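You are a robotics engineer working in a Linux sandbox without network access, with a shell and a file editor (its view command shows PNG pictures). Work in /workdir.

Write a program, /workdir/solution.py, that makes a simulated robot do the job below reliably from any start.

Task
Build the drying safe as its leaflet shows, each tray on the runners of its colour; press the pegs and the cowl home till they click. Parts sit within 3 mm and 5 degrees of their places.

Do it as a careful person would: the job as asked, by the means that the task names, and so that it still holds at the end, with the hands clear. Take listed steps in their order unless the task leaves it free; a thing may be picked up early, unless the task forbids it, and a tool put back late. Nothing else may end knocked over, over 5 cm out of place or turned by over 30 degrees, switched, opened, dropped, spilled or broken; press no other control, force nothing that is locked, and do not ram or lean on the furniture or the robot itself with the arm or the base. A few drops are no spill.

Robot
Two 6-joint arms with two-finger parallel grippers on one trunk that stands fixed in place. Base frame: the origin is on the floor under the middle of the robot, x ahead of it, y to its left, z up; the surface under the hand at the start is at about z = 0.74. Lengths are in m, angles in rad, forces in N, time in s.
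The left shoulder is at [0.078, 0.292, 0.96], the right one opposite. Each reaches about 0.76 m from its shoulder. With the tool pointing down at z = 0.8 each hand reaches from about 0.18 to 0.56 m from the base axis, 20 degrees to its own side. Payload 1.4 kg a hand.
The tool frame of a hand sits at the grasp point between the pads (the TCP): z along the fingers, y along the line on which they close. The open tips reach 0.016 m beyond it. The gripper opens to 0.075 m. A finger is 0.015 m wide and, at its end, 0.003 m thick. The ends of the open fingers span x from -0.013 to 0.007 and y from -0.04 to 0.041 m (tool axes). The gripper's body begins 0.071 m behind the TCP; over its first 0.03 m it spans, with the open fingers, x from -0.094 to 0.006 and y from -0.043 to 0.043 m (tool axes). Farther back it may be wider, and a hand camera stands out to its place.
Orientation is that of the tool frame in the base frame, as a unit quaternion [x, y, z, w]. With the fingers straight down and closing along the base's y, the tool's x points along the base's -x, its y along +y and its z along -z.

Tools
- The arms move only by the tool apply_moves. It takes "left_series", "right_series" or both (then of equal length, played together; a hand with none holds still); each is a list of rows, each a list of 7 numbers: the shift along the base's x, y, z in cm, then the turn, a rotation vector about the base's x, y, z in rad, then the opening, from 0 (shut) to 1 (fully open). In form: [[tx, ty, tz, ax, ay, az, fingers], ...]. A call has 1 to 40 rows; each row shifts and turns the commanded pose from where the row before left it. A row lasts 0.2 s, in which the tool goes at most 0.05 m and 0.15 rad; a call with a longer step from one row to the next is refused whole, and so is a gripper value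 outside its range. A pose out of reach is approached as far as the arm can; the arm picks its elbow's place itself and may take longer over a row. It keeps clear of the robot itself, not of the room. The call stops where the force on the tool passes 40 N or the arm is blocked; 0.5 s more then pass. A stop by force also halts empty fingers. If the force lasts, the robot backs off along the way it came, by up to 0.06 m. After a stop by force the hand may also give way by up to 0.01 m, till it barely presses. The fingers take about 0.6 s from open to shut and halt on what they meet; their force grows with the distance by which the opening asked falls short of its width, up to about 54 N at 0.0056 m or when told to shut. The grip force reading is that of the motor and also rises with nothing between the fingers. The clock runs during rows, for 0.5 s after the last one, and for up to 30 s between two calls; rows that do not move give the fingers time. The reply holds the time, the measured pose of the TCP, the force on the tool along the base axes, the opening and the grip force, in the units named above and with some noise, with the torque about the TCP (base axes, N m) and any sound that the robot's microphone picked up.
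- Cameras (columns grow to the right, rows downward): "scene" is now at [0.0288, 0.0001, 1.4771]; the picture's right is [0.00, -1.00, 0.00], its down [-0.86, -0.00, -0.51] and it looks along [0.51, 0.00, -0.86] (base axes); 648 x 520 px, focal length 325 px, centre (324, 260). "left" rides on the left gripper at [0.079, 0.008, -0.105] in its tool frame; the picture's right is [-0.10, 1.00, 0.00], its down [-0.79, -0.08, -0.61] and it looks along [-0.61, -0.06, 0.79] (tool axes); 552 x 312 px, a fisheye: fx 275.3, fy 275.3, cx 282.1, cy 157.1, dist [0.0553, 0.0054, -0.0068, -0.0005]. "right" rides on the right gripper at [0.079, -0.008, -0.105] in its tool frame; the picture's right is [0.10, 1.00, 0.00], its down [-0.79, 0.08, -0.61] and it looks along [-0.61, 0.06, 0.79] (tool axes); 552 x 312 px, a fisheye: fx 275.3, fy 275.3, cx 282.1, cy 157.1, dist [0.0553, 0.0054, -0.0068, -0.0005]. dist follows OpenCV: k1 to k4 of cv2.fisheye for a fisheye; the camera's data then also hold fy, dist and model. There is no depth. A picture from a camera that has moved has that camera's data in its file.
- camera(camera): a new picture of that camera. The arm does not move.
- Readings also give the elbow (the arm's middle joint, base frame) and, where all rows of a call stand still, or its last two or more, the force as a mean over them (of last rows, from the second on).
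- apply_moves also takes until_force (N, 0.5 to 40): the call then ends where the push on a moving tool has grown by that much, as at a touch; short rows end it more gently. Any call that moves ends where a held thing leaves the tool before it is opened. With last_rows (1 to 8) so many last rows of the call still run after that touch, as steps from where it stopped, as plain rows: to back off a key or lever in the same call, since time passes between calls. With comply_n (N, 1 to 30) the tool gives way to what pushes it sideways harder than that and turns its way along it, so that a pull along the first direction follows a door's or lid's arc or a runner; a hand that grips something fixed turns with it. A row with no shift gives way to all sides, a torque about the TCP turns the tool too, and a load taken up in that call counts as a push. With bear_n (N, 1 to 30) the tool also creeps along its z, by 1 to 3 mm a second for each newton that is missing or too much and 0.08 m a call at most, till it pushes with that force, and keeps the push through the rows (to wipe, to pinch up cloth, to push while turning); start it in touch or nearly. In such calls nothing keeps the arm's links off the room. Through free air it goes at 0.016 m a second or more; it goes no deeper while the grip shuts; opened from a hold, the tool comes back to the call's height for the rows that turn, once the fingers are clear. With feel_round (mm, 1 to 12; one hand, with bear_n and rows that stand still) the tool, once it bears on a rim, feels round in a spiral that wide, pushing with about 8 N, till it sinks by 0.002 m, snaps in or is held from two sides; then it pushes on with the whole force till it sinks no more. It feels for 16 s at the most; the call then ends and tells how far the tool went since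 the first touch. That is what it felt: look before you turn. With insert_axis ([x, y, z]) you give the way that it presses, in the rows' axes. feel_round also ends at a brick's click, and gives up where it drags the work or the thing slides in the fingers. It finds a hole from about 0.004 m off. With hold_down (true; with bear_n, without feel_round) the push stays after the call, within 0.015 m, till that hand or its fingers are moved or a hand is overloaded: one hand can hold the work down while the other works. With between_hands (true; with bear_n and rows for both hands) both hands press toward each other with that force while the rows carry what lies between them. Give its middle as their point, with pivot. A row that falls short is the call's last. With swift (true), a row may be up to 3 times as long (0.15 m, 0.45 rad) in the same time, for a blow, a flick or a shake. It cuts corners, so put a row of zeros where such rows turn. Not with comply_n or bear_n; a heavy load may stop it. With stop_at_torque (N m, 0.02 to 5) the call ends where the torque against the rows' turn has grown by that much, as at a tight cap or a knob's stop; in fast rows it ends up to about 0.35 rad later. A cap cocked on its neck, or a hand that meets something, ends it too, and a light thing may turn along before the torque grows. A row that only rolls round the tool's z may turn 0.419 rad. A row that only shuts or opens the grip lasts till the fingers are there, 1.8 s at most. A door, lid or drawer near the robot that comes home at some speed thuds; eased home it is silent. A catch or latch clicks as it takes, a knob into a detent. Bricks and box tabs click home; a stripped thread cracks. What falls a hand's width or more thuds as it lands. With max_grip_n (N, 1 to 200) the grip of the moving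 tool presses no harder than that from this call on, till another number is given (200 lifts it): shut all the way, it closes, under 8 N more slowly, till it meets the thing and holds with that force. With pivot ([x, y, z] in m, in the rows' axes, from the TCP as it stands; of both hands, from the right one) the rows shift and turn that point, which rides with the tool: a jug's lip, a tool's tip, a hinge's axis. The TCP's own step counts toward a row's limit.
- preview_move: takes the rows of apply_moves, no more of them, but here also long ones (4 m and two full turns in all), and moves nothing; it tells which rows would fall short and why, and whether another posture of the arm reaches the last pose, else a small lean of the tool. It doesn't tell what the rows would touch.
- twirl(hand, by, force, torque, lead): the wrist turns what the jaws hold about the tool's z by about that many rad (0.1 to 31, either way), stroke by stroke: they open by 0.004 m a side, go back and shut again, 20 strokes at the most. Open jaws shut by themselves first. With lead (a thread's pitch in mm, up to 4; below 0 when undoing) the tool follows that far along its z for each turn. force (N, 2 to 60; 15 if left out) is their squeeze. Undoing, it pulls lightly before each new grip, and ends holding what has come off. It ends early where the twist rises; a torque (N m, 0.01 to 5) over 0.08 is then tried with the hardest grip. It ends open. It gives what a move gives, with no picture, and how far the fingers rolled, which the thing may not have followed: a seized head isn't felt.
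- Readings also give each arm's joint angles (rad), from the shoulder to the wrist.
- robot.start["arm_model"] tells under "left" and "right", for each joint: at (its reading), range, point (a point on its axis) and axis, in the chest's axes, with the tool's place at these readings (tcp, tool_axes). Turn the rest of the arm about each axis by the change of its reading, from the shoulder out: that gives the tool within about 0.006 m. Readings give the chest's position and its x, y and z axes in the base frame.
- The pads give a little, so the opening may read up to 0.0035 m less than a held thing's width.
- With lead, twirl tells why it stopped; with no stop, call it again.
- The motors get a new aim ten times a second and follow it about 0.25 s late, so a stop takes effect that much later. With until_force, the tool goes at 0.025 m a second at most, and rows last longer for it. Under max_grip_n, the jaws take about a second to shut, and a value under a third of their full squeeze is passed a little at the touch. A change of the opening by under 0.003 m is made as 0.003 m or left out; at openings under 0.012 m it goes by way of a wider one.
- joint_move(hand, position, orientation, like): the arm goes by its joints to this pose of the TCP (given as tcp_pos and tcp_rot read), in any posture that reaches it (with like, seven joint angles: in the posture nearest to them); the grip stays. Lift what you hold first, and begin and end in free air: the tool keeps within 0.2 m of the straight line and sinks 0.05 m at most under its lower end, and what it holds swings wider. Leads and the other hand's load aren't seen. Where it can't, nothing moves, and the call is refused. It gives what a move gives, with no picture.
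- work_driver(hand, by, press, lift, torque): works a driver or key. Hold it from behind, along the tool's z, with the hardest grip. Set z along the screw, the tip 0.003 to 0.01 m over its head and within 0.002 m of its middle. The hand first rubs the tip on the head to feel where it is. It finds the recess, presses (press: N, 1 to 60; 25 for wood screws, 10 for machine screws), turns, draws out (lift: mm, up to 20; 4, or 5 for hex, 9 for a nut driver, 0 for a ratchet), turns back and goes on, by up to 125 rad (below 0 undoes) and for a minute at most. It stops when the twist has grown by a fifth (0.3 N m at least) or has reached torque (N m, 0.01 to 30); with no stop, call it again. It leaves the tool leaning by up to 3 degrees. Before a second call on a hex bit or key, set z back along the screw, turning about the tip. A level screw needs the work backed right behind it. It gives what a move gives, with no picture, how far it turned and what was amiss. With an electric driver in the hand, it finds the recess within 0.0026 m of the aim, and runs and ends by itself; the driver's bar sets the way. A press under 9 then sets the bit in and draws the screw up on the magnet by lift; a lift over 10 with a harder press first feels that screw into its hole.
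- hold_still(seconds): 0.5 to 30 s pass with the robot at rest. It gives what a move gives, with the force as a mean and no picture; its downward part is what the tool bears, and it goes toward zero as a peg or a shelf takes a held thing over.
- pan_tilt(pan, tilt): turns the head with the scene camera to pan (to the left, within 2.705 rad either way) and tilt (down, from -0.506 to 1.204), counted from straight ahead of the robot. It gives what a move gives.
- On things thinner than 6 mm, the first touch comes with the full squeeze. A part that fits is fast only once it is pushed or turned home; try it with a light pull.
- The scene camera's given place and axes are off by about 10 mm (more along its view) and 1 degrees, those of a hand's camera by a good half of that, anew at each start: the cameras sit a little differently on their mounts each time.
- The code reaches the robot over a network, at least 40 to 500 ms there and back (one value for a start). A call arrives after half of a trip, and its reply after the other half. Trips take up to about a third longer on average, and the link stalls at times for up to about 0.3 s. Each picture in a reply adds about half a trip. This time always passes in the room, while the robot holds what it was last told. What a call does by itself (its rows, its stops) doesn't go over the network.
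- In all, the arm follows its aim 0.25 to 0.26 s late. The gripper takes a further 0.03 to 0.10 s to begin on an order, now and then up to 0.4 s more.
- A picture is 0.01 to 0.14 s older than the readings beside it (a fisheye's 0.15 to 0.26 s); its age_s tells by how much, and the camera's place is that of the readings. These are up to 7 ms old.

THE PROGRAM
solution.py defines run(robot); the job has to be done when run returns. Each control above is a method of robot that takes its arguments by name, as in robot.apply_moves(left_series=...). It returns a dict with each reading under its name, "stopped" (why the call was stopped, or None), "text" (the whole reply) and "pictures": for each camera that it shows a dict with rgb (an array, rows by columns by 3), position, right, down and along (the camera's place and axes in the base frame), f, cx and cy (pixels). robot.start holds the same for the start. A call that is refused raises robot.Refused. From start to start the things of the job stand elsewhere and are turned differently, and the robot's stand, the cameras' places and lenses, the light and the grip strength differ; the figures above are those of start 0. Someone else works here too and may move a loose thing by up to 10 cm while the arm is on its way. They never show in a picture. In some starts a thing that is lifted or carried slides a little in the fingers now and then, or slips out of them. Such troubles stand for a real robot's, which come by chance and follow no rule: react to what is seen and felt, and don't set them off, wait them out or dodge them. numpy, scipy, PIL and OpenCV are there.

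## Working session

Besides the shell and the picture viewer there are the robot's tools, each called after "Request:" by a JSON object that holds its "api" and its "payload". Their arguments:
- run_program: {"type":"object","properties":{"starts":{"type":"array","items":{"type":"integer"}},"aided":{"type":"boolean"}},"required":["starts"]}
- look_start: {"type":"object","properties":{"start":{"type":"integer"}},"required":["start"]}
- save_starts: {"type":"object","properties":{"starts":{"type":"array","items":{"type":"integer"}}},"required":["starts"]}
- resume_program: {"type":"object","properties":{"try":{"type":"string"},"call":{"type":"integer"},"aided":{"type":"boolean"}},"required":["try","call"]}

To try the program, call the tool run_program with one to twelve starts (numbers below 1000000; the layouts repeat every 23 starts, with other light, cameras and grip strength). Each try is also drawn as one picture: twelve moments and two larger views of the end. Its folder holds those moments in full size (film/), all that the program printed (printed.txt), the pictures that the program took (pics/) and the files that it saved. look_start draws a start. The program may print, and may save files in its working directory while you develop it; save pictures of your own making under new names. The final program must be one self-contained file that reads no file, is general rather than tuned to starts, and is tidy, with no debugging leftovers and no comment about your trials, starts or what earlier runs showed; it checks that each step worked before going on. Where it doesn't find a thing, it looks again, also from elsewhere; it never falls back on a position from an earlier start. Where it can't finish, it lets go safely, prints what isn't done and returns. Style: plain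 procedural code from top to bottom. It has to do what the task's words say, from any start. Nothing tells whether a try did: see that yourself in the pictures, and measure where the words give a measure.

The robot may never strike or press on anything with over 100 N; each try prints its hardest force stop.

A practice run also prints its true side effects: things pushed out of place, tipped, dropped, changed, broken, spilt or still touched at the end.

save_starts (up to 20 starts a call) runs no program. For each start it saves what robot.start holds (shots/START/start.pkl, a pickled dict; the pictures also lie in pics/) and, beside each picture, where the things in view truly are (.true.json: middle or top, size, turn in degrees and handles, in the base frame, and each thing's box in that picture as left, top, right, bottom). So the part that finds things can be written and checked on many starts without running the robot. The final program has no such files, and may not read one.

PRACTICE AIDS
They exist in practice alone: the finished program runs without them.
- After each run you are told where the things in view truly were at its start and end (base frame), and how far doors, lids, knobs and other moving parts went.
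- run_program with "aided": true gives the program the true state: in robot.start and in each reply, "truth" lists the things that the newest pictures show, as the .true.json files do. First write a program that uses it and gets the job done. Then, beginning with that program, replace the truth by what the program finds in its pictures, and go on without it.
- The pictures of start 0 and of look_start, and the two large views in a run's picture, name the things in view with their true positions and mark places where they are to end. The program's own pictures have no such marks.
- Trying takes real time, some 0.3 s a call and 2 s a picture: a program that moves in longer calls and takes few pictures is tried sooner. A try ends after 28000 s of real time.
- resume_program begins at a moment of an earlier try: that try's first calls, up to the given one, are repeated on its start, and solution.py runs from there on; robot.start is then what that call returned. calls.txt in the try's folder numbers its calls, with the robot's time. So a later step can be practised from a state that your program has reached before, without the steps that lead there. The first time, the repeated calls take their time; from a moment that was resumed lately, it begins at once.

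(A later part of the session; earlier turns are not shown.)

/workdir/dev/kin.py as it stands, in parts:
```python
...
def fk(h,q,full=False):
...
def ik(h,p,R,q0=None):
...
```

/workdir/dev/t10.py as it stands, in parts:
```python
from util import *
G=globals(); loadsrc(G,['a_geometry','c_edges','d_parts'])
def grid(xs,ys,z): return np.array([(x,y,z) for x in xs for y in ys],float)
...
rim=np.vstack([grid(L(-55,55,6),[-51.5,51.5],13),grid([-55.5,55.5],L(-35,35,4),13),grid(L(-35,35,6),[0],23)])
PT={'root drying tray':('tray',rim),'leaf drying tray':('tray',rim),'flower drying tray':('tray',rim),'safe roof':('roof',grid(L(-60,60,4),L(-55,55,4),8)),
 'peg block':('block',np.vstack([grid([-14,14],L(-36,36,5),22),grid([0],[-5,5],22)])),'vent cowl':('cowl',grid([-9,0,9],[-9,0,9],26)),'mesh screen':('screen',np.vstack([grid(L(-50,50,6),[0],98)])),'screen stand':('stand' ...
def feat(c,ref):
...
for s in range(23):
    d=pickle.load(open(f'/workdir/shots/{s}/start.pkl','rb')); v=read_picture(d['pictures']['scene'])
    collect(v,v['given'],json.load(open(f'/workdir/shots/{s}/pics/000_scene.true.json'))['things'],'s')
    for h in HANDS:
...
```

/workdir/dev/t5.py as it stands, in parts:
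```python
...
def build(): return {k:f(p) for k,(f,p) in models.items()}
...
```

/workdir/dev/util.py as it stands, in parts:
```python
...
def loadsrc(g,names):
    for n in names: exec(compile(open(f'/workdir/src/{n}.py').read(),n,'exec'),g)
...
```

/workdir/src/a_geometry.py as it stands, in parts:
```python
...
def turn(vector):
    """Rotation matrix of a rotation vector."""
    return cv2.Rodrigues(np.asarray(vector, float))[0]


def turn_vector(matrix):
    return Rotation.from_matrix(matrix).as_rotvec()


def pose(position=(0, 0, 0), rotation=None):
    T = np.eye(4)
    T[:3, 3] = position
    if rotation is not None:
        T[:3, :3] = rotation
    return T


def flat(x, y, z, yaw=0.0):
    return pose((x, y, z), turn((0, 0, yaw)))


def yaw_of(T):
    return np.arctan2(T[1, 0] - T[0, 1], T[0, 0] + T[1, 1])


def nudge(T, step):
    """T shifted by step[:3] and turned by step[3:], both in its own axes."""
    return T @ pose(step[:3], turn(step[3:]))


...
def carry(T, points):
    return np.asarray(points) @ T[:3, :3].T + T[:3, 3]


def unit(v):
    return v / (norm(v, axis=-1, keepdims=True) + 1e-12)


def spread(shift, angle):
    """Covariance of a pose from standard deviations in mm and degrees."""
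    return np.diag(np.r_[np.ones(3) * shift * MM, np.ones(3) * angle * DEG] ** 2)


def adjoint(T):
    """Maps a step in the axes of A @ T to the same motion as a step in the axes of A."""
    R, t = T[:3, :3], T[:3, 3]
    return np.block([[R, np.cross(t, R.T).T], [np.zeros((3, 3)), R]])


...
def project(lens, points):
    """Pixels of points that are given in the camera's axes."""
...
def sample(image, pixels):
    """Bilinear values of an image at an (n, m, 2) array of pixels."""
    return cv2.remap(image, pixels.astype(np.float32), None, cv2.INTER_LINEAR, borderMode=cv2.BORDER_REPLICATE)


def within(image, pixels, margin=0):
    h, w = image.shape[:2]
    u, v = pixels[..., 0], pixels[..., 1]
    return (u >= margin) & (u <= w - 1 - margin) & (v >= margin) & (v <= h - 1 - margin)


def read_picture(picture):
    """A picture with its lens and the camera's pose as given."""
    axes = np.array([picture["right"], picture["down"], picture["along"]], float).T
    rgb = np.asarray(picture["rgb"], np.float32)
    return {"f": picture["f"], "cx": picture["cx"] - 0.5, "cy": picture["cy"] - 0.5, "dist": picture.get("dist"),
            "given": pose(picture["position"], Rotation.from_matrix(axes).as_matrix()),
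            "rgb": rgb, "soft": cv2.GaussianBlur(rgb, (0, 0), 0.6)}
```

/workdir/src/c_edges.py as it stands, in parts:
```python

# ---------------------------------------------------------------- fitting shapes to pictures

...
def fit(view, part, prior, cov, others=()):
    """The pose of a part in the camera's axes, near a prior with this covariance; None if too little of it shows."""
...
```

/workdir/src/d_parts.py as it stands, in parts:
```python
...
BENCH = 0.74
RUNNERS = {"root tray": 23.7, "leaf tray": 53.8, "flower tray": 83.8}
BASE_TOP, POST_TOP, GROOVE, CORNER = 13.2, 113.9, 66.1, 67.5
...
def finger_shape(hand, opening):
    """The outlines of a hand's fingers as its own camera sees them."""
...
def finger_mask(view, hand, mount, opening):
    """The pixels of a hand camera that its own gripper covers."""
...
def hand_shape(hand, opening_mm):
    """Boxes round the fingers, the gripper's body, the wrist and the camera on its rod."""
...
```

```bash
cd /workdir; cat > src/e_belief.py <<'E'


# ---------------------------------------------------------------- what is believed about arms, cameras and things
#
# One Kalman filter holds every uncertain pose. A link is a pose with its derivative by the filter's state.

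def believe(world, name, value, cov):
    """Enters a pose or a vector afresh, independent of all else."""
    if name not in world["slots"]:
        world["slots"][name] = slice(len(world["cov"]), len(world["cov"]) + len(cov))
        world["cov"] = np.pad(world["cov"], (0, len(cov)))
    slot = world["slots"][name]
    world["cov"][slot] = world["cov"][:, slot] = 0
    world["cov"][slot, slot] = cov
    world["values"][name] = value


def loosen(world, name, cov):
    slot = world["slots"][name]
    world["cov"][slot, slot] += cov


def fixed(world, T):
    return T, np.zeros((6, len(world["cov"])))


def linked(world, name):
    T, jac = fixed(world, world["values"][name])
    jac[:, world["slots"][name]] = np.eye(6)
    return T, jac


def chain(*links):
    T, jac = links[0]
    for B, more in links[1:]:
        T, jac = T @ B, adjoint(inv(B)) @ jac + more
    return T, jac


def backward(link):
    return inv(link[0]), -adjoint(link[0]) @ link[1]


def doubt(world, link):
    return link[1] @ world["cov"] @ link[1].T


def rebase(world, name, link):
    """Makes an entry stand for a link, with all its correlations."""
    slot, rows, own = world["slots"][name], link[1] @ world["cov"], doubt(world, link)
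    world["cov"][slot], world["cov"][:, slot] = rows, rows.T
    world["cov"][slot, slot] = own
    world["values"][name] = link[0]


def surprise(world, link, step, noise):
    return step @ np.linalg.solve(doubt(world, link) + noise, step)


def learn(world, link, step, noise):
    """Takes in the measurement that a link lies this step from where it is believed."""
    rows = link[1] @ world["cov"]
    gain = np.linalg.solve(doubt(world, link) + noise, rows).T
    cov = world["cov"] - gain @ rows
    world["cov"] = (cov + cov.T) / 2
    change = gain @ step
    for name, slot in world["slots"].items():
        value = world["values"][name]
        world["values"][name] = nudge(value, change[slot]) if value.ndim == 2 else value + change[slot]


def link_of(world, name):
    """The link from the base frame to a hand's tool or to a thing."""
    if name in HANDS:
        return tool_link(world, name)
    parent = world["things"][name]["parent"]
    return linked(world, name) if parent is None else chain(link_of(world, parent), linked(world, name))


def pose_of(world, name):
    return link_of(world, name)[0]


def relative(world, name, other):
    """The link from another thing or hand to this one."""
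    return chain(backward(link_of(world, other)), link_of(world, name))


def put(world, name, parent, T, cov):
    """Notes that a thing is at T in its parent's axes; the parent None is the base frame."""
    world["things"][name] = {"kind": name.split()[-1], "parent": parent}
    believe(world, name, T, cov)


def children(world, parent):
    return [name for name, thing in world["things"].items() if thing["parent"] == parent]
E
cat > src/f_arm.py <<'E'


# ---------------------------------------------------------------- the arms' geometry

JOINTS = [0, 1, 3, 4, 5, 6]
LINK_WEIGHTS = np.array([0, 14, 10, 5, 4, 7])
WANDER = spread(0.8, 0.2)
HALF_PLAY = np.array([2.5, 6, 6, 5, 2.5, 3]) * 1e-3


def set_up_arm(world, start, hand):
    model = start["arm_model"][hand]
    chest = pose(start["chest position"], Rotation.from_matrix(np.array(start["chest axes"]).T).as_matrix())
    low, high = np.array(model["range"])[JOINTS].T
    arm = {"at": np.array(model["at"])[JOINTS], "low": low, "high": high,
           "points": carry(chest, np.array(model["point"])[JOINTS]),
           "axes": unit(np.array(model["axis"])[JOINTS]) @ chest[:3, :3].T,
           "tool": chest @ pose(model["tcp"], Rotation.from_matrix(np.array(model["tool_axes"]).T).as_matrix()),
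           "grip": 1.0, "lag": np.r_[np.zeros(6), HALF_PLAY], "lag doubt": np.diag(np.r_[HALF_PLAY, 0.4 * HALF_PLAY] ** 2)}
    world["arms"][hand] = arm
    read_arm(arm, start, hand)
    arm["aim"] = arm["q"]
    believe(world, hand + " shoulder", pose(arm["points"][0]), spread(4, 0.5))
    believe(world, hand + " joints", np.zeros(12), np.diag(np.r_[[0.035] * 6, 0, 0.005, 0.005, 0.02, 0.02, 0.05] ** 2))
    believe(world, hand + " tool", pose(), spread(3, 0.4))
    believe(world, hand + " wander", pose(), WANDER)
    believe(world, hand + " mount", MOUNTS[hand], spread([4, 4, 7], 0.35))


def forward(arm, q):
    """The tool's pose at these joint angles, its step per joint angle, and the weight that each joint bears."""
    T, points, axes = np.eye(4), np.zeros((7, 3)), np.zeros((6, 3))
    for j, (point, axis, angle) in enumerate(zip(arm["points"], arm["axes"], q - arm["at"])):
        points[j], axes[j], R = T[:3, :3] @ point + T[:3, 3], T[:3, :3] @ axis, turn(axis * angle)
        T = T @ pose(point - R @ point, R)
    T = T @ arm["tool"]
    points[6] = carry(T, (-0.03, 0, -0.09))
    jac = np.vstack([(np.cross(axes, T[:3, 3] - points[:6]) @ T[:3, :3]).T, (axes @ T[:3, :3]).T])
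    moments = np.cumsum((LINK_WEIGHTS[:, None] * (points[:6] + points[1:]) / 2)[::-1], 0)[::-1]
    lever = moments - np.cumsum(LINK_WEIGHTS[::-1])[::-1, None] * points[:6]
    return T, jac, axes[:, 1] * lever[:, 0] - axes[:, 0] * lever[:, 1]


def read_arm(arm, reply, hand):
    """Takes over a reply's readings; the tool's place sharpens the rounded joint angles."""
    q = np.array(reply[hand + "_joint angles"])[JOINTS]
    T, jac, _ = forward(arm, q)
    off = gap(T, pose(reply[hand + "_tcp_pos"], Rotation.from_quat(reply[hand + "_tcp_rot"]).as_matrix()))
    weighted = jac.T @ inv(spread(0.1, 0.06))
    arm["q"] = q + np.linalg.solve(weighted @ jac + np.eye(6) / 5e-4 ** 2, weighted @ off)
    arm["opening"], arm["force"] = reply[hand + "_opening"], np.array(reply[hand + "_ft_force"])


def true_joints(world, hand, q):
    """Joint angles as they truly are when they read q, and the weights that bend them."""
    errors, load = world["values"][hand + " joints"], forward(world["arms"][hand], q)[2]
    return q + errors[:6] + errors[6:] * load, load


def tool_link(world, hand, q=None):
    arm = world["arms"][hand]
    angles, load = true_joints(world, hand, arm["q"] if q is None else q)
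    T, steps, _ = forward(arm, angles)
    T, jac = fixed(world, pose(-arm["points"][0]) @ T)
    jac[:, world["slots"][hand + " joints"]] = np.c_[steps, steps * load]
    return chain(linked(world, hand + " shoulder"), (T, jac), linked(world, hand + " tool"), linked(world, hand + " wander"))


def joints_for(world, hand, target, q=None, margin=0.03):
    """The joint readings near q at which the tool truly is at the target; None if that is out of reach."""
    arm, values = world["arms"][hand], world["values"]
    target = pose(arm["points"][0]) @ inv(values[hand + " shoulder"]) @ target @ inv(values[hand + " tool"] @ values[hand + " wander"])
    low, high = arm["low"] + margin + [0, 0, 0.1, 0, 0, 0], arm["high"] - margin
    scale = np.r_[1, 1, 1, 0.2, 0.2, 0.2]
    q, last = np.array([0, 0.6, 1.2, 0.5, 1.57, 0]) if q is None else q, np.inf
    for attempt in range(40):
        T, jac, _ = forward(arm, true_joints(world, hand, q)[0])
        off, jac = gap(T, target) * scale, jac * scale[:, None]
        if norm(off) < 2e-5:
            return q
        if attempt > 8 and norm(off) > 0.97 * last:
            break
        step, last = np.linalg.solve(jac.T @ jac + 1e-5 * np.eye(6), jac.T @ off), norm(off)
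        q = np.clip(q + step * min(1, 0.35 / np.abs(step).max()), low, high)
    return None


def tool_pose(position, yaw, pitch):
    """A tool pose with the fingers leaning by pitch from straight down toward the direction yaw, in degrees."""
    return pose(position, turn((0, 0, yaw * DEG)) @ turn((0, np.pi - pitch * DEG, 0)))


def shifted(T, shift):
    return pose(shift) @ T


def raised(T, height):
    return shifted(T, (0, 0, height))


def straight_path(world, hand, q, target):
    """Joint angles along the straight line from where q puts the tool to the target; None if it leaves the reach."""
    start = tool_link(world, hand, q)[0]
    step, path = gap(start, target), [q]
    n = int(max(norm(step[:3]) / 0.012, norm(step[3:]) / 0.1)) + 1
    for k in range(1, n + 1):
        path.append(joints_for(world, hand, nudge(start, step * k / n), path[-1], margin=0.01))
        if path[-1] is None:
            return None
    return np.array(path)


def clearance(world, hand, T, opening, ignore=()):
    """How far the hand and its load, with the tool at T, are from the bench, the things and the other hand."""
    points = [hand_shape(hand, round(opening / MM))["points"]]
    points += [carry(world["values"][name], shape_of(world, name)["points"][::5]) for name in children(world, hand)]
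    points = carry(T, np.vstack(points))
    nearest = min(0.05, points[:, 2].min() - BENCH)
    for part, place in surroundings(world, [hand, *children(world, hand), *ignore]):
        local = carry(inv(place), points)
        low, high = bounds(part)
        local = local[((local > low.min(0) - nearest) & (local < high.max(0) + nearest)).all(1)][:, None]
        if len(local):
            outside = np.maximum(low - local, local - high)
            nearest = min(nearest, (norm(np.maximum(outside, 0), axis=-1) + np.minimum(outside.max(-1), 0)).min())
    return nearest


def shape_of(world, name):
    if name in HANDS:
        return hand_shape(name, round(world["arms"][name]["opening"] / MM))
    return SHAPES[world["things"][name]["kind"]]


def surroundings(world, ignore):
    """Shapes and poses of the hands and all known things but those to ignore."""
    return [(shape_of(world, name), pose_of(world, name)) for name in [*HANDS, *world["things"]] if name not in ignore]


# ---------------------------------------------------------------- moving

def take_reply(world, reply):
    for hand, arm in world["arms"].items():
        before = arm["q"]
        read_arm(arm, reply, hand)
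        moved = norm(arm["q"] - before)
        if moved > 0.002:
            kept = 0.97 * np.exp(-1.5 * moved)
            T, jac = linked(world, hand + " wander")
            rebase(world, hand + " wander", (nudge(pose(), kept * gap(pose(), T)), kept * jac))
            loosen(world, hand + " wander", (1 - kept ** 2) * WANDER)
            arm["lag doubt"][:6, :6] += np.diag((HALF_PLAY * min(1, 0.1 + 1.5 * moved)) ** 2)
    world["clicks"] += "click" in reply["text"].lower()


def send(world, hand, aims, **options):
    """Commands one row for each set of joint angles. Tells whether all of them were played."""
    arm = world["arms"][hand]
    for first in range(0, len(aims), 40):
        chunk = aims[first:first + 40]
        poses = [forward(arm, q)[0] for q in [arm["aim"], *chunk]]
        rows = [[*(100 * (B[:3, 3] - A[:3, 3])), *turn_vector(B[:3, :3] @ A[:3, :3].T), arm["grip"]]
                for A, B in zip(poses[:-1], poses[1:])]
        reply = world["robot"].apply_moves(**{hand + "_series": np.round(rows, 6).tolist()}, **options)
        take_reply(world, reply)
        if reply["stopped"] or "out of reach" in reply["text"]:
            arm["aim"] = arm["q"]
            return False
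        arm["aim"] = chunk[-1]
    return True


def paced(arm, path, stride):
    """Joint angles row by row along a path, easing in and out, with the tool going at most stride a row."""
    poses = [forward(arm, q)[0] for q in path]
    steps = np.array([gap(A, B) for A, B in zip(poses[:-1], poses[1:])])
    rows = np.maximum(norm(steps[:, :3], axis=1) / stride, norm(steps[:, 3:], axis=1) / min(0.12, 6 * stride))
    rows = np.r_[0, np.cumsum(np.maximum(rows, np.abs(np.diff(path, axis=0)).max(1) / 0.2) + 1e-9)]
    n = int(np.ceil(1.25 * rows[-1])) + 1
    t = np.linspace(0, 1, n + 1)
    share = 0.6 * t + 0.4 * t * t * (3 - 2 * t)
    return np.array([np.interp(share * rows[-1], rows, joint) for joint in np.transpose(path)]).T


def follow(world, hand, paths, stride, free=True, **options):
    """Moves along paths of joint angles. Each joint is led by the lag that its weight and friction are known to cause;
    a move through free air improves that knowledge."""
    arm = world["arms"][hand]
    aims, before = [], arm["q"]
    for path in paths:
        way, rows = np.zeros(6), paced(arm, path, stride)
        for last, q in zip(rows[:-1], rows[1:]):
            way = np.clip(way + (q - last) / 7e-4, -1, 1)
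            aims.append(np.clip(q + arm["lag"][:6] + way * arm["lag"][6:], arm["low"] + 0.002, arm["high"] - 0.002))
    lead_in = paced(arm, [arm["aim"], aims[0]], 0.035)[1:-1] if norm(aims[0] - arm["aim"]) > 0.06 else []
    done = send(world, hand, [*lead_in, *aims, aims[-1], aims[-1]], **options)
    slid = (np.abs(way) == 1) & (np.abs(arm["q"] - before) > 1e-3)
    if done and free and slid.any() and norm(gap(forward(arm, arm["q"])[0], forward(arm, rows[-1])[0])[:3]) < 0.02:
        spreading = inv(forward(arm, arm["q"])[1])[slid]
        noise = spreading @ spread(0.4, 0.12) @ spreading.T + 1e-6 * np.eye(slid.sum())
        seen = np.c_[np.eye(6), np.diag(way)][slid]
        gain = arm["lag doubt"] @ seen.T @ inv(seen @ arm["lag doubt"] @ seen.T + noise)
        arm["lag"] = arm["lag"] + gain @ ((arm["aim"] - arm["q"])[slid] - seen @ arm["lag"])
        arm["lag doubt"] = arm["lag doubt"] - gain @ seen @ arm["lag doubt"]
    return done


def line(world, hand, targets, stride=0.015, **options):
    """Moves the tool in straight lines through the targets. Tells whether it was within reach and nothing stopped it."""
    paths, q = [], world["arms"][hand]["q"]
    for target in targets:
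        paths.append(straight_path(world, hand, q, target))
        if paths[-1] is None:
            return False
        q = paths[-1][-1]
    return follow(world, hand, paths, stride, **options)


def arrive(world, hand, target, tolerance, stride=0.015):
    """Goes straight to a target and corrects till the tool is within the tolerance of it."""
    for _ in range(4):
        if not line(world, hand, [target], stride):
            return False
        if norm(gap(pose_of(world, hand), target)[:3]) < tolerance:
            return True
    return norm(gap(pose_of(world, hand), target)[:3]) < 2 * tolerance


def travel(world, hand, target):
    """Takes the hand up, across and down to a target, no higher than it needs to keep clear of things."""
    arm, start = world["arms"][hand], pose_of(world, hand)
    goal, best = joints_for(world, hand, target), None
    if goal is None:
        return False
    for height in np.r_[0, np.arange(min(start[2, 3], target[2, 3]) + 0.025, 1.07, 0.025)]:
        up = straight_path(world, hand, arm["q"], raised(start, max(0, height - start[2, 3])))
        down = straight_path(world, hand, goal, raised(target, max(0, height - target[2, 3])))
        if up is None or down is None:
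            continue
        across = np.linspace(up[-1], down[-1], int(np.abs(down[-1] - up[-1]).max() / 0.06) + 2)
        room = np.inf
        for q in across:
            room = min(room, clearance(world, hand, tool_link(world, hand, q)[0], arm["opening"]))
            if best is not None and room <= best[0]:
                break
        if best is None or room > best[0]:
            best = room, [path for path in (up, across, down[::-1]) if norm(path[-1] - path[0]) > 1e-3] or [across]
        if room > 0.018:
            break
    return best is not None and best[0] > 0 and follow(world, hand, best[1], 0.03 if children(world, hand) else 0.042)


def set_grip(world, hand, opening):
    """Opens or shuts the fingers to a width in m."""
    arm = world["arms"][hand]
    if abs(arm["grip"] - opening / FULL_OPENING) > 1e-3:
        arm["grip"] = opening / FULL_OPENING
        send(world, hand, [arm["aim"]] * 3)


def park(world, hand):
    """Takes a hand to its own side, out of the scene camera's view of the bench."""
    return travel(world, hand, tool_pose((0.31, 0.37 * HANDS[hand], 1.0), 0, 20))
E
cat >> src/c_edges.py <<'E'


def bounds(part):
    """Low and high corners of boxes that enclose a part."""
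    low = [np.r_[centre - profile[:, 1].max(), profile[0, 0]] for centre, profile, _ in part["lathes"]]
    high = [np.r_[centre + profile[:, 1].max(), profile[-1, 0]] for centre, profile, _ in part["lathes"]]
    return np.array([*part["low"], *low]), np.array([*part["high"], *high])


def joined(part, other, shift):
    """A part together with another one that stands shifted in its axes."""
    both = {key: np.vstack([part[key], other[key] + shift]) for key in ("low", "high", "points")}
    both.update({key: np.vstack([part[key], other[key]]) for key in ("along", "out")})
    lathes = [(centre + shift[:2], profile + [shift[2], 0], paint) for centre, profile, paint in other["lathes"]]
    return {**part, **both, "lathes": part["lathes"] + lathes}
E
cat > src/g_seeing.py <<'E'


# ---------------------------------------------------------------- finding and measuring things

SEARCH_AREA = (0.27, 0.76, -0.47, 0.47)
LYING = spread([6, 6, 0], [0, 0, 4])
SPOTTED = spread([10, 10, 0.2], [0.1, 0.1, 5])

# Logarithms of red / green, blue / green and brightness relative to the bench, with their spreads.
COLOURS = {"bench": ((0, 0, -0.1), (0.06, 0.05, 0.6)), "root": ((0.29, -0.19, -0.29), (0.08, 0.08, 0.25)),
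           "leaf": ((-0.04, -0.35, -0.05), (0.07, 0.1, 0.3)), "flower": ((0.32, -0.68, 0.1), (0.07, 0.18, 0.35)),
           "red": ((0.71, -0.16, -0.1), (0.14, 0.07, 0.35)), "white": ((0.17, -0.14, 0.7), (0.06, 0.06, 0.25)),
           "pine": ((0.33, -0.38, 0), (0.05, 0.07, 0.3)), "walnut": ((0.26, -0.2, -0.1), (0.07, 0.07, 0.3)),
           "steel": ((0.16, -0.1, 0.15), (0.05, 0.04, 0.35))}


def lattice(xs, ys):
    return np.array([(x, y) for x in xs for y in ys], float)


def border(x, y):
    return np.vstack([lattice(np.linspace(-x, x, 6), (-y, y)), lattice((-x, x), np.linspace(-y, y, 6)[1:-1])])


def pattern(world, name):
    """How a thing looks from above: groups of points (mm) with their height, colour and weight; and its symmetry."""
    if name.endswith("tray"):
        colour = name.split()[0]
        return [(border(55.5, 51.5), 12, colour, 0.45), (lattice(range(-35, 36, 14), [0]), 22, colour, 0.25),
                (border(72, 68), 6, "bench", 0.3)], 180
    if name == "frame":
        return [(lattice(range(-60, 21, 20), (-25, 0, 25)), 13, "pine", 0.4), (border(100, 100), 0, "bench", 0.3),
                (lattice(range(-45, 46, 15), (-51, 51)), 84, "flower", 0.3)], 180
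    if name == "roof":
        return [(np.vstack([border(72, 72), border(45, 45)]), 8, "red", 0.7), (border(90, 90), 4, "red", -0.4),
                (border(90, 90), 4, "bench", 0.3)], 90
    if name == "stand":
        slots = np.array([world["values"][screen][1, 3] / MM for screen in children(world, name)] or STAND_SLOTS)
        top = STAND_FLOOR + SCREEN_HEIGHT - 2
        return [(lattice(range(-54, 55, 18), slots), top, "white", 0.8), (border(80, 100), 0, "bench", 0.3),
                (lattice(range(-54, 55, 27), np.r_[slots - 12, slots + 12]), top, "white", -0.5),
                (lattice((-70, 70), slots), top, "white", -0.2)], 180 if np.allclose(slots, -slots[::-1], atol=5) else 360
    if name == "block":
        return [(lattice((-13, 0, 13), range(-36, 37, 12)), 20, "walnut", 0.55), (border(37, 60), 10, "bench", 0.45)], 180
    around = np.c_[np.cos(np.arange(12) * 30 * DEG), np.sin(np.arange(12) * 30 * DEG)]
    return [(np.vstack([6 * around[::2], 15 * around]), 22, "steel", 0.55), (36 * around, 15, "bench", 0.45)], 0


def snap(world, camera):
    view = read_picture(world["robot"].camera(camera=camera)["pictures"][camera])
    view["camera"] = camera
    if camera in HANDS:
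        view["hidden"] = finger_mask(view, camera, world["values"][camera + " mount"], world["arms"][camera]["opening"])
    return view


def camera_link(world, view):
    if view["camera"] in HANDS:
        return chain(tool_link(world, view["camera"]), linked(world, view["camera"] + " mount"))
    return chain(fixed(world, view["given"]), linked(world, "scene"))


def tones_at(view, camera, xs, ys, z):
    """Log colours that a picture shows on a level grid, and where it shows the grid at all."""
    points = carry(inv(camera), np.stack([*np.meshgrid(xs, ys, indexing="ij"), np.full((len(xs), len(ys)), z)], -1))
    pixels = project(view, points)
    shown = within(view["rgb"], pixels) & (points[..., 2] > 0.02)
    if "hidden" in view:
        shown &= sample(view["hidden"].astype(np.float32), pixels) < 0.5
    r, g, b = np.moveaxis(np.log(sample(view["soft"], pixels) + 6), -1, 0)
    return np.stack([r - g, b - g, (r + g + b) / 3], -1), shown


def spot(world, view, name, area=SEARCH_AREA):
    """The likeliest places of a thing on the bench by its colours, best first, each with a score up to 1."""
    cell, rim = 3 * MM, 50
    xs, ys = (np.arange(low - rim * cell, high + rim * cell, cell) for low, high in (area[:2], area[2:]))
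    camera = camera_link(world, view)[0]
    tones, shown = tones_at(view, camera, xs, ys, BENCH)
    if shown.sum() < 300:
        return []
    blue = (tones[..., 1] - tones[..., 0])[shown]
    bench = np.median(tones[shown][blue >= 0.6 * max(np.percentile(blue, 92), 0)], 0)
    groups, symmetry = pattern(world, name)
    maps = []
    for _, z, colour, weight in groups:
        tones, shown = tones_at(view, camera, xs, ys, BENCH + z * MM)
        mean, width = COLOURS[colour]
        likeness = np.exp(-0.35 * (((tones - bench - mean) / width) ** 2).sum(-1))
        maps.append(weight * np.where(shown, likeness, 0.15).astype(np.float32))
    yaws = np.arange(-symmetry / 2, symmetry / 2, 5) * DEG if symmetry else np.zeros(1)
    nx, ny = len(xs) - 2 * rim, len(ys) - 2 * rim
    scores = np.zeros((len(yaws), nx, ny), np.float32)
    for score, yaw in zip(scores, yaws):
        for (points, *_), likeness in zip(groups, maps):
            for i, j in np.rint(points @ turn((0, 0, yaw))[:2, :2].T * MM / cell).astype(int) + rim:
                score += likeness[i:i + nx, j:j + ny] / len(points)
    best, places = scores.max(0), []
    grid = np.stack(np.meshgrid(xs[rim:rim + nx], ys[rim:rim + ny], indexing="ij"), -1)
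    if name != "frame" and "frame" in world["things"]:
        best[norm(grid - pose_of(world, "frame")[:2, 3], axis=-1) < 0.09] = 0
    while len(places) < 3 and best.max() > 0.35:
        i, j = np.unravel_index(best.argmax(), best.shape)
        places.append((float(best[i, j]), flat(*grid[i, j], BENCH, yaws[scores[:, i, j].argmax()])))
        best[norm(grid - grid[i, j], axis=-1) < 0.03] = 0
    return places


def measure(world, view, link, part, slack, others):
    """Fits a part near a link to a picture. Returns the step to it, that step's covariance and the fit's quality."""
    cov = 3 * doubt(world, link) + slack + spread(0.4, 0.2)
    found = fit(view, part, link[0], cov, others)
    if found is None:
        return np.zeros(6), np.eye(6), 0.0
    step, noise = gap(link[0], found["pose"]), inv(found["info"] + 4 * np.eye(6))
    step += noise @ np.linalg.solve(cov, step)
    return step, noise * (0.3 + found["count"] / 400) + spread(0.08, 0.03), found["quality"]


def slack_of(world, name):
    """How a thing may have shifted unseen: on the bench, in its holder, or between the fingers."""
    parent = world["things"][name]["parent"]
    if name == "frame":
        return np.zeros((6, 6))
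    if parent in HANDS:
        to_part = adjoint(inv(world["values"][name]))
        return to_part @ spread([2.5, 0.1, 2.5], [0.1, 3, 0.1]) @ to_part.T
    return LYING if parent is None else spread(1, 0.5)


def see(world, view, name, least=0.42):
    """Measures a thing in a picture, if it shows near where it is believed to be."""
    part, riders = shape_of(world, name), children(world, name) if name in ("stand", "block") else []
    for rider in riders:
        part = joined(part, shape_of(world, rider), world["values"][rider][:3, 3])
    to_camera = backward(camera_link(world, view))
    link = chain(to_camera, link_of(world, name))
    others = [(other, to_camera[0] @ place) for other, place in surroundings(world, [name, view["camera"], *riders])]
    others = [(other, T) for other, T in others if norm(np.cross(T[:3, 3], unit(link[0][:3, 3]))) < 0.25]
    step, noise, quality = measure(world, view, link, part, slack_of(world, name), others)
    if quality < least:
        return False
    if surprise(world, link, step, noise) > 25:
        loosen(world, name, 4 * slack_of(world, name))
    if surprise(world, link, step, noise) > 25 and view["camera"] in HANDS:
        loosen(world, view["camera"] + " wander", 3 * WANDER)
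    learn(world, link, step, noise)
    return True


def calibrate_mount(world, hand):
    """Learns from the outline of the open fingers how the hand's camera sits."""
    view = snap(world, hand)
    del view["hidden"]
    link = backward(linked(world, hand + " mount"))
    step, noise, quality = measure(world, view, link, finger_shape(hand, world["arms"][hand]["opening"]), 0, ())
    if quality > 0.45:
        learn(world, link, step, noise + spread(0.1, 0.1))
    return quality > 0.45
E
cat > dev/t11.py <<'E'
from util import *
G=globals(); loadsrc(G,['a_geometry','c_edges','d_parts','e_belief','f_arm','g_seeing'])
N={'root tray':'root drying tray','leaf tray':'leaf drying tray','flower tray':'flower drying tray','roof':'safe roof','stand':'screen stand','block':'peg block','cowl':'vent cowl'}
for s in range(23):
    d=pickle.load(open(f'/workdir/shots/{s}/start.pkl','rb')); tr={t['name']:t for t in json.load(open(f'/workdir/shots/{s}/pics/000_scene.true.json'))['things']}
    w={'slots':{},'values':{},'cov':np.zeros((0,0)),'things':{},'arms':{}}
    for h in HANDS: set_up_arm(w,d,h)
    believe(w,'scene',pose(),spread([8,8,15],.8)); v=read_picture(d['pictures']['scene']); v['camera']='scene'; t0=time.time(); o=[]
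    sp=spot(w,v,'frame'); put(w,'frame',None,sp[0][1],SPOTTED); ok=see(w,v,'frame',.3); o.append(f"F{sp[0][0]:.2f}{'' if ok else '!'} {(pose_of(w,'frame')[:2,3]*1000).round()}")
    for n,m in N.items():
        sp=spot(w,v,n)
        if not sp: o.append(n[:4]+(' --' if 'box' in tr.get(m,{}) else ' hid')); continue
        t=tr.get(m); e=norm(sp[0][1][:2,3]-t['centre'][:2])*1000 if t else -1; a=((yaw_of(sp[0][1])/DEG-t['yaw']-90+45)%90-45) if t and n!='cowl' else 0
        o.append(f"{n[:4]} {sp[0][0]:.2f}/{sp[1][0] if len(sp)>1 else 0:.2f} {e:.0f},{a:.0f}")
    print(s,'|'.join(o).replace('0.','.'))
print(time.time()-t0)
E
cd dev; export OMP_NUM_THREADS=1; python t11.py
```

```text
0 F.84 [511. -59.]|root .61/.53 14,0|leaf .68/.57 14,-2|flow .80/.63 19,0|roof .95/.70 19,1|stan .82/.59 16,-2|bloc .64/.62 218,26|cowl .76/.66 212,0
1 F.75 [54. -62.]|root .65/.54 17,1|leaf .71/.50 18,0|flow .74/.60 13,-2|roof .96/.71 19,1|stan .74/.55 16,-1|bloc .64/.61 256,-16|cowl .71/.69 19,0
2 F.80 [542. -6.]|root .74/.61 18,3|leaf .75/.54 17,-1|flow .70/.55 20,2|roof .93/.69 18,0|stan .69/.55 19,-1|bloc .65/.60 233,27|cowl .57/.52 282,0
3 F.83 [533. -66.]|root .69/.54 16,0|leaf .68/.57 20,1|flow .71/.58 16,-1|roof .91/.67 14,1|stan .66/.57 18,-2|bloc .66/.64 18,4|cowl .64/.58 211,0
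4 F.74 [541. -68.]|root .77/.61 28,1|leaf .79/.58 24,0|flow .78/.58 24,1|roof .95/.67 23,1|stan .81/.64 -1,0|bloc .83/.67 27,-2|cowl .86/.56 25,0
5 F.79 [529. -57.]|root .70/.58 7,6|leaf .76/.56 7,1|flow .73/.57 8,-2|roof .95/.67 5,0|stan .54/.49 -1,0|bloc .86/.64 9,-2|cowl .95/.49 10,0
6 F.76 [538. -53.]|root .72/.62 17,2|leaf .78/.58 11,-2|flow .74/.60 10,-1|roof .96/.70 11,0|stan .55/.47 11,2|bloc .84/.65 -1,0|cowl .89/.54 11,0
7 F.81 [525. -46.]|root .69/.59 8,-2|leaf .79/.59 2,1|flow .78/.59 5,1|roof .95/.70 8,-1|stan .77/.71 13,0|bloc .85/.66 -1,0|cowl .91/.49 4,0
8 F.79 [532. -58.]|root .52/.51 587,-8|leaf .65/.58 12,-3|flow .72/.57 9,-3|roof .93/.68 11,2|stan .77/.61 8,-1|bloc .70/.59 4,-9|cowl .66/.57 254,0
9 F.76 [528. -5.]|root .67/.59 5,2|leaf .77/.62 1,-2|flow .75/.55 2,2|roof .93/.68 2,-2|stan .73/.59 -1,0|bloc .84/.67 -1,0|cowl .90/.47 6,0
10 F.78 [525. -69.]|root .72/.56 17,3|leaf .80/.61 19,-3|flow .73/.57 21,-3|roof .95/.69 18,-1|stan .79/.60 -1,0|bloc .84/.66 17,1|cowl .86/.60 20,0
11 F.79 [516. -58.]|root .74/.58 12,-1|leaf .82/.59 13,1|flow .69/.55 12,1|roof .91/.65 13,1|stan .74/.59 -1,0|bloc .83/.66 -1,0|cowl .82/.50 16,0
12 F.81 [526. -7.]|root .73/.62 25,-2|leaf .79/.62 20,-1|flow .70/.54 14,-1|roof .96/.70 18,-1|stan .79/.60 -1,0|bloc .83/.64 17,-2|cowl .95/.59 23,0
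13 F.85 [52. -56.]|root .65/.59 9,-2|leaf .63/.48 9,-2|flow .76/.57 9,2|roof .91/.64 9,-3|stan .77/.62 10,2|bloc .64/.64 195,-22|cowl .83/.64 13,0
14 F.76 [545. -53.]|root .73/.57 22,-1|leaf .80/.64 23,0|flow .77/.60 19,-1|roof .96/.68 17,-2|stan .80/.67 -1,0|bloc .86/.67 -1,0|cowl .88/.51 23,0
15 F.79 [518. -55.]|root .67/.59 5,-3|leaf .78/.62 5,-2|flow .70/.54 8,-4|roof .91/.66 13,0|stan .67/.51 16,1|bloc .80/.64 -1,0|cowl .86/.48 13,0
16 F.80 [505. -32.]|root .76/.60 25,-3|leaf .74/.56 29,1|flow .71/.55 33,-2|roof .94/.69 30,0|stan .73/.58 -1,0|bloc .84/.66 25,-4|cowl .92/.51 29,0
17 F.77 [524. -47.]|root .76/.58 8,1|leaf .75/.57 8,2|flow .75/.58 6,1|roof .93/.67 3,2|stan .44/.43 769,-1|bloc .82/.64 -1,0|cowl .92/.59 7,0
18 F.75 [532. -54.]|root .76/.63 4,2|leaf .75/.58 9,-1|flow .75/.58 4,-2|roof .93/.68 12,3|stan .74/.59 -1,0|bloc .83/.68 6,1|cowl .92/.52 7,0
19 F.77 [529. -53.]|root .75/.57 6,-1|leaf .72/.53 6,1|flow .75/.58 4,-4|roof .93/.68 4,-2|stan .79/.66 -1,0|bloc .84/.66 9,-2|cowl .93/.53 6,0
20 F.74 [513. -61.]|root .69/.54 17,0|leaf .72/.59 19,0|flow .73/.58 15,-2|roof .80/.61 17,0|stan .45/.42 763,-37|bloc .80/.66 -1,0|cowl .90/.56 24,0
21 F.83 [53. -47.]|root .74/.58 5,0|leaf .78/.61 3,0|flow .80/.57 3,-2|roof .93/.69 5,0|stan .74/.60 -1,0|bloc .85/.67 10,-1|cowl .88/.48 7,0
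22 F.81 [541. -63.]|root .76/.63 19,-1|leaf .75/.54 21,0|flow .74/.57 15,0|roof .95/.68 18,-2|stan .80/.64 -1,0|bloc .87/.71 23,-2|cowl .88/.53 24,0
1.0776121616363525
```

```bash
cd /workdir
cat > /tmp/a.py <<'E'
import sys; sys.path.insert(0,'/workdir/dev')
from util import *
import kin
L=[l for l in pickle.load(open('/workdir/runs/008_start0/log.pkl','rb')) if l[0]=='go'][-9:-2]
for l in L:
    h,p,R,r=l[1:]
    q=np.array(r[h+'_joint angles'])[kin.J]; qc,_,_=kin.ik(h,np.array(p),R,q)
    a,A,P,X=kin.fk(h,q,True); Jm=np.vstack([np.cross(X,a-P).T,X.T]); tau=-Jm.T@np.r_[r[h+'_ft_force'],r[h+'_moment']]
    print(p[2],r[h+'_moment'],tau,(qc-q)*1000,tau/(qc-q))
E
python /tmp/a.py
```

```text
0.775 [0.01, 0.04, 0.01] [-0.11  0.6   0.27  0.    0.03  0.  ] [-1.39 10.05 -0.35 -1.71 -4.78  1.41] [  79.03   60.13 -773.72   -1.31   -6.38    2.46]
0.77 [-0.03, 0.01, 0.02] [-0.09  0.06  0.02 -0.02  0.01  0.03] [-1.39  9.03 -0.9  -1.13 -4.78  1.41] [ 61.76   6.88 -22.77  15.19  -2.01  19.86]
0.765 [0.04, 0.01, -0.03] [ 0.67  0.96  0.22 -0.11 -0.26  0.03] [-1.39 13.22  0.16 -4.39 -4.78 -0.59] [-480.48   72.48 1378.93   25.99   55.16  -55.77]
0.755 [0.0, 0.08, -0.04] [ 0.    2.69  0.48 -0.49 -0.16  0.06] [ -1.39  34.24   5.16 -32.42  -4.78   1.41] [-0.98 78.6  93.92 15.07 32.51 41.05]
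0.745 [0.03, 0.1, -0.02] [-0.31  4.36  1.12 -0.51 -0.12  0.07] [ -1.4   56.08   7.66 -56.77  -4.78   3.41] [223.36  77.81 146.69   8.91  24.36  20.21]
0.725 [0.0, 0.13, -0.08] [-0.51  7.24  1.18 -1.35 -0.33  0.16] [  -6.39  103.14   10.98 -105.13  -16.78   10.41] [ 79.13  70.2  107.72  12.84  19.84  15.79]
0.705 [0.03, 0.14, -0.07] [-1.44 10.7   1.52 -2.14 -0.36  0.26] [ -13.39  149.06   13.29 -156.36  -32.78   24.41] [107.17  71.76 114.68  13.7   10.95  10.69]
```

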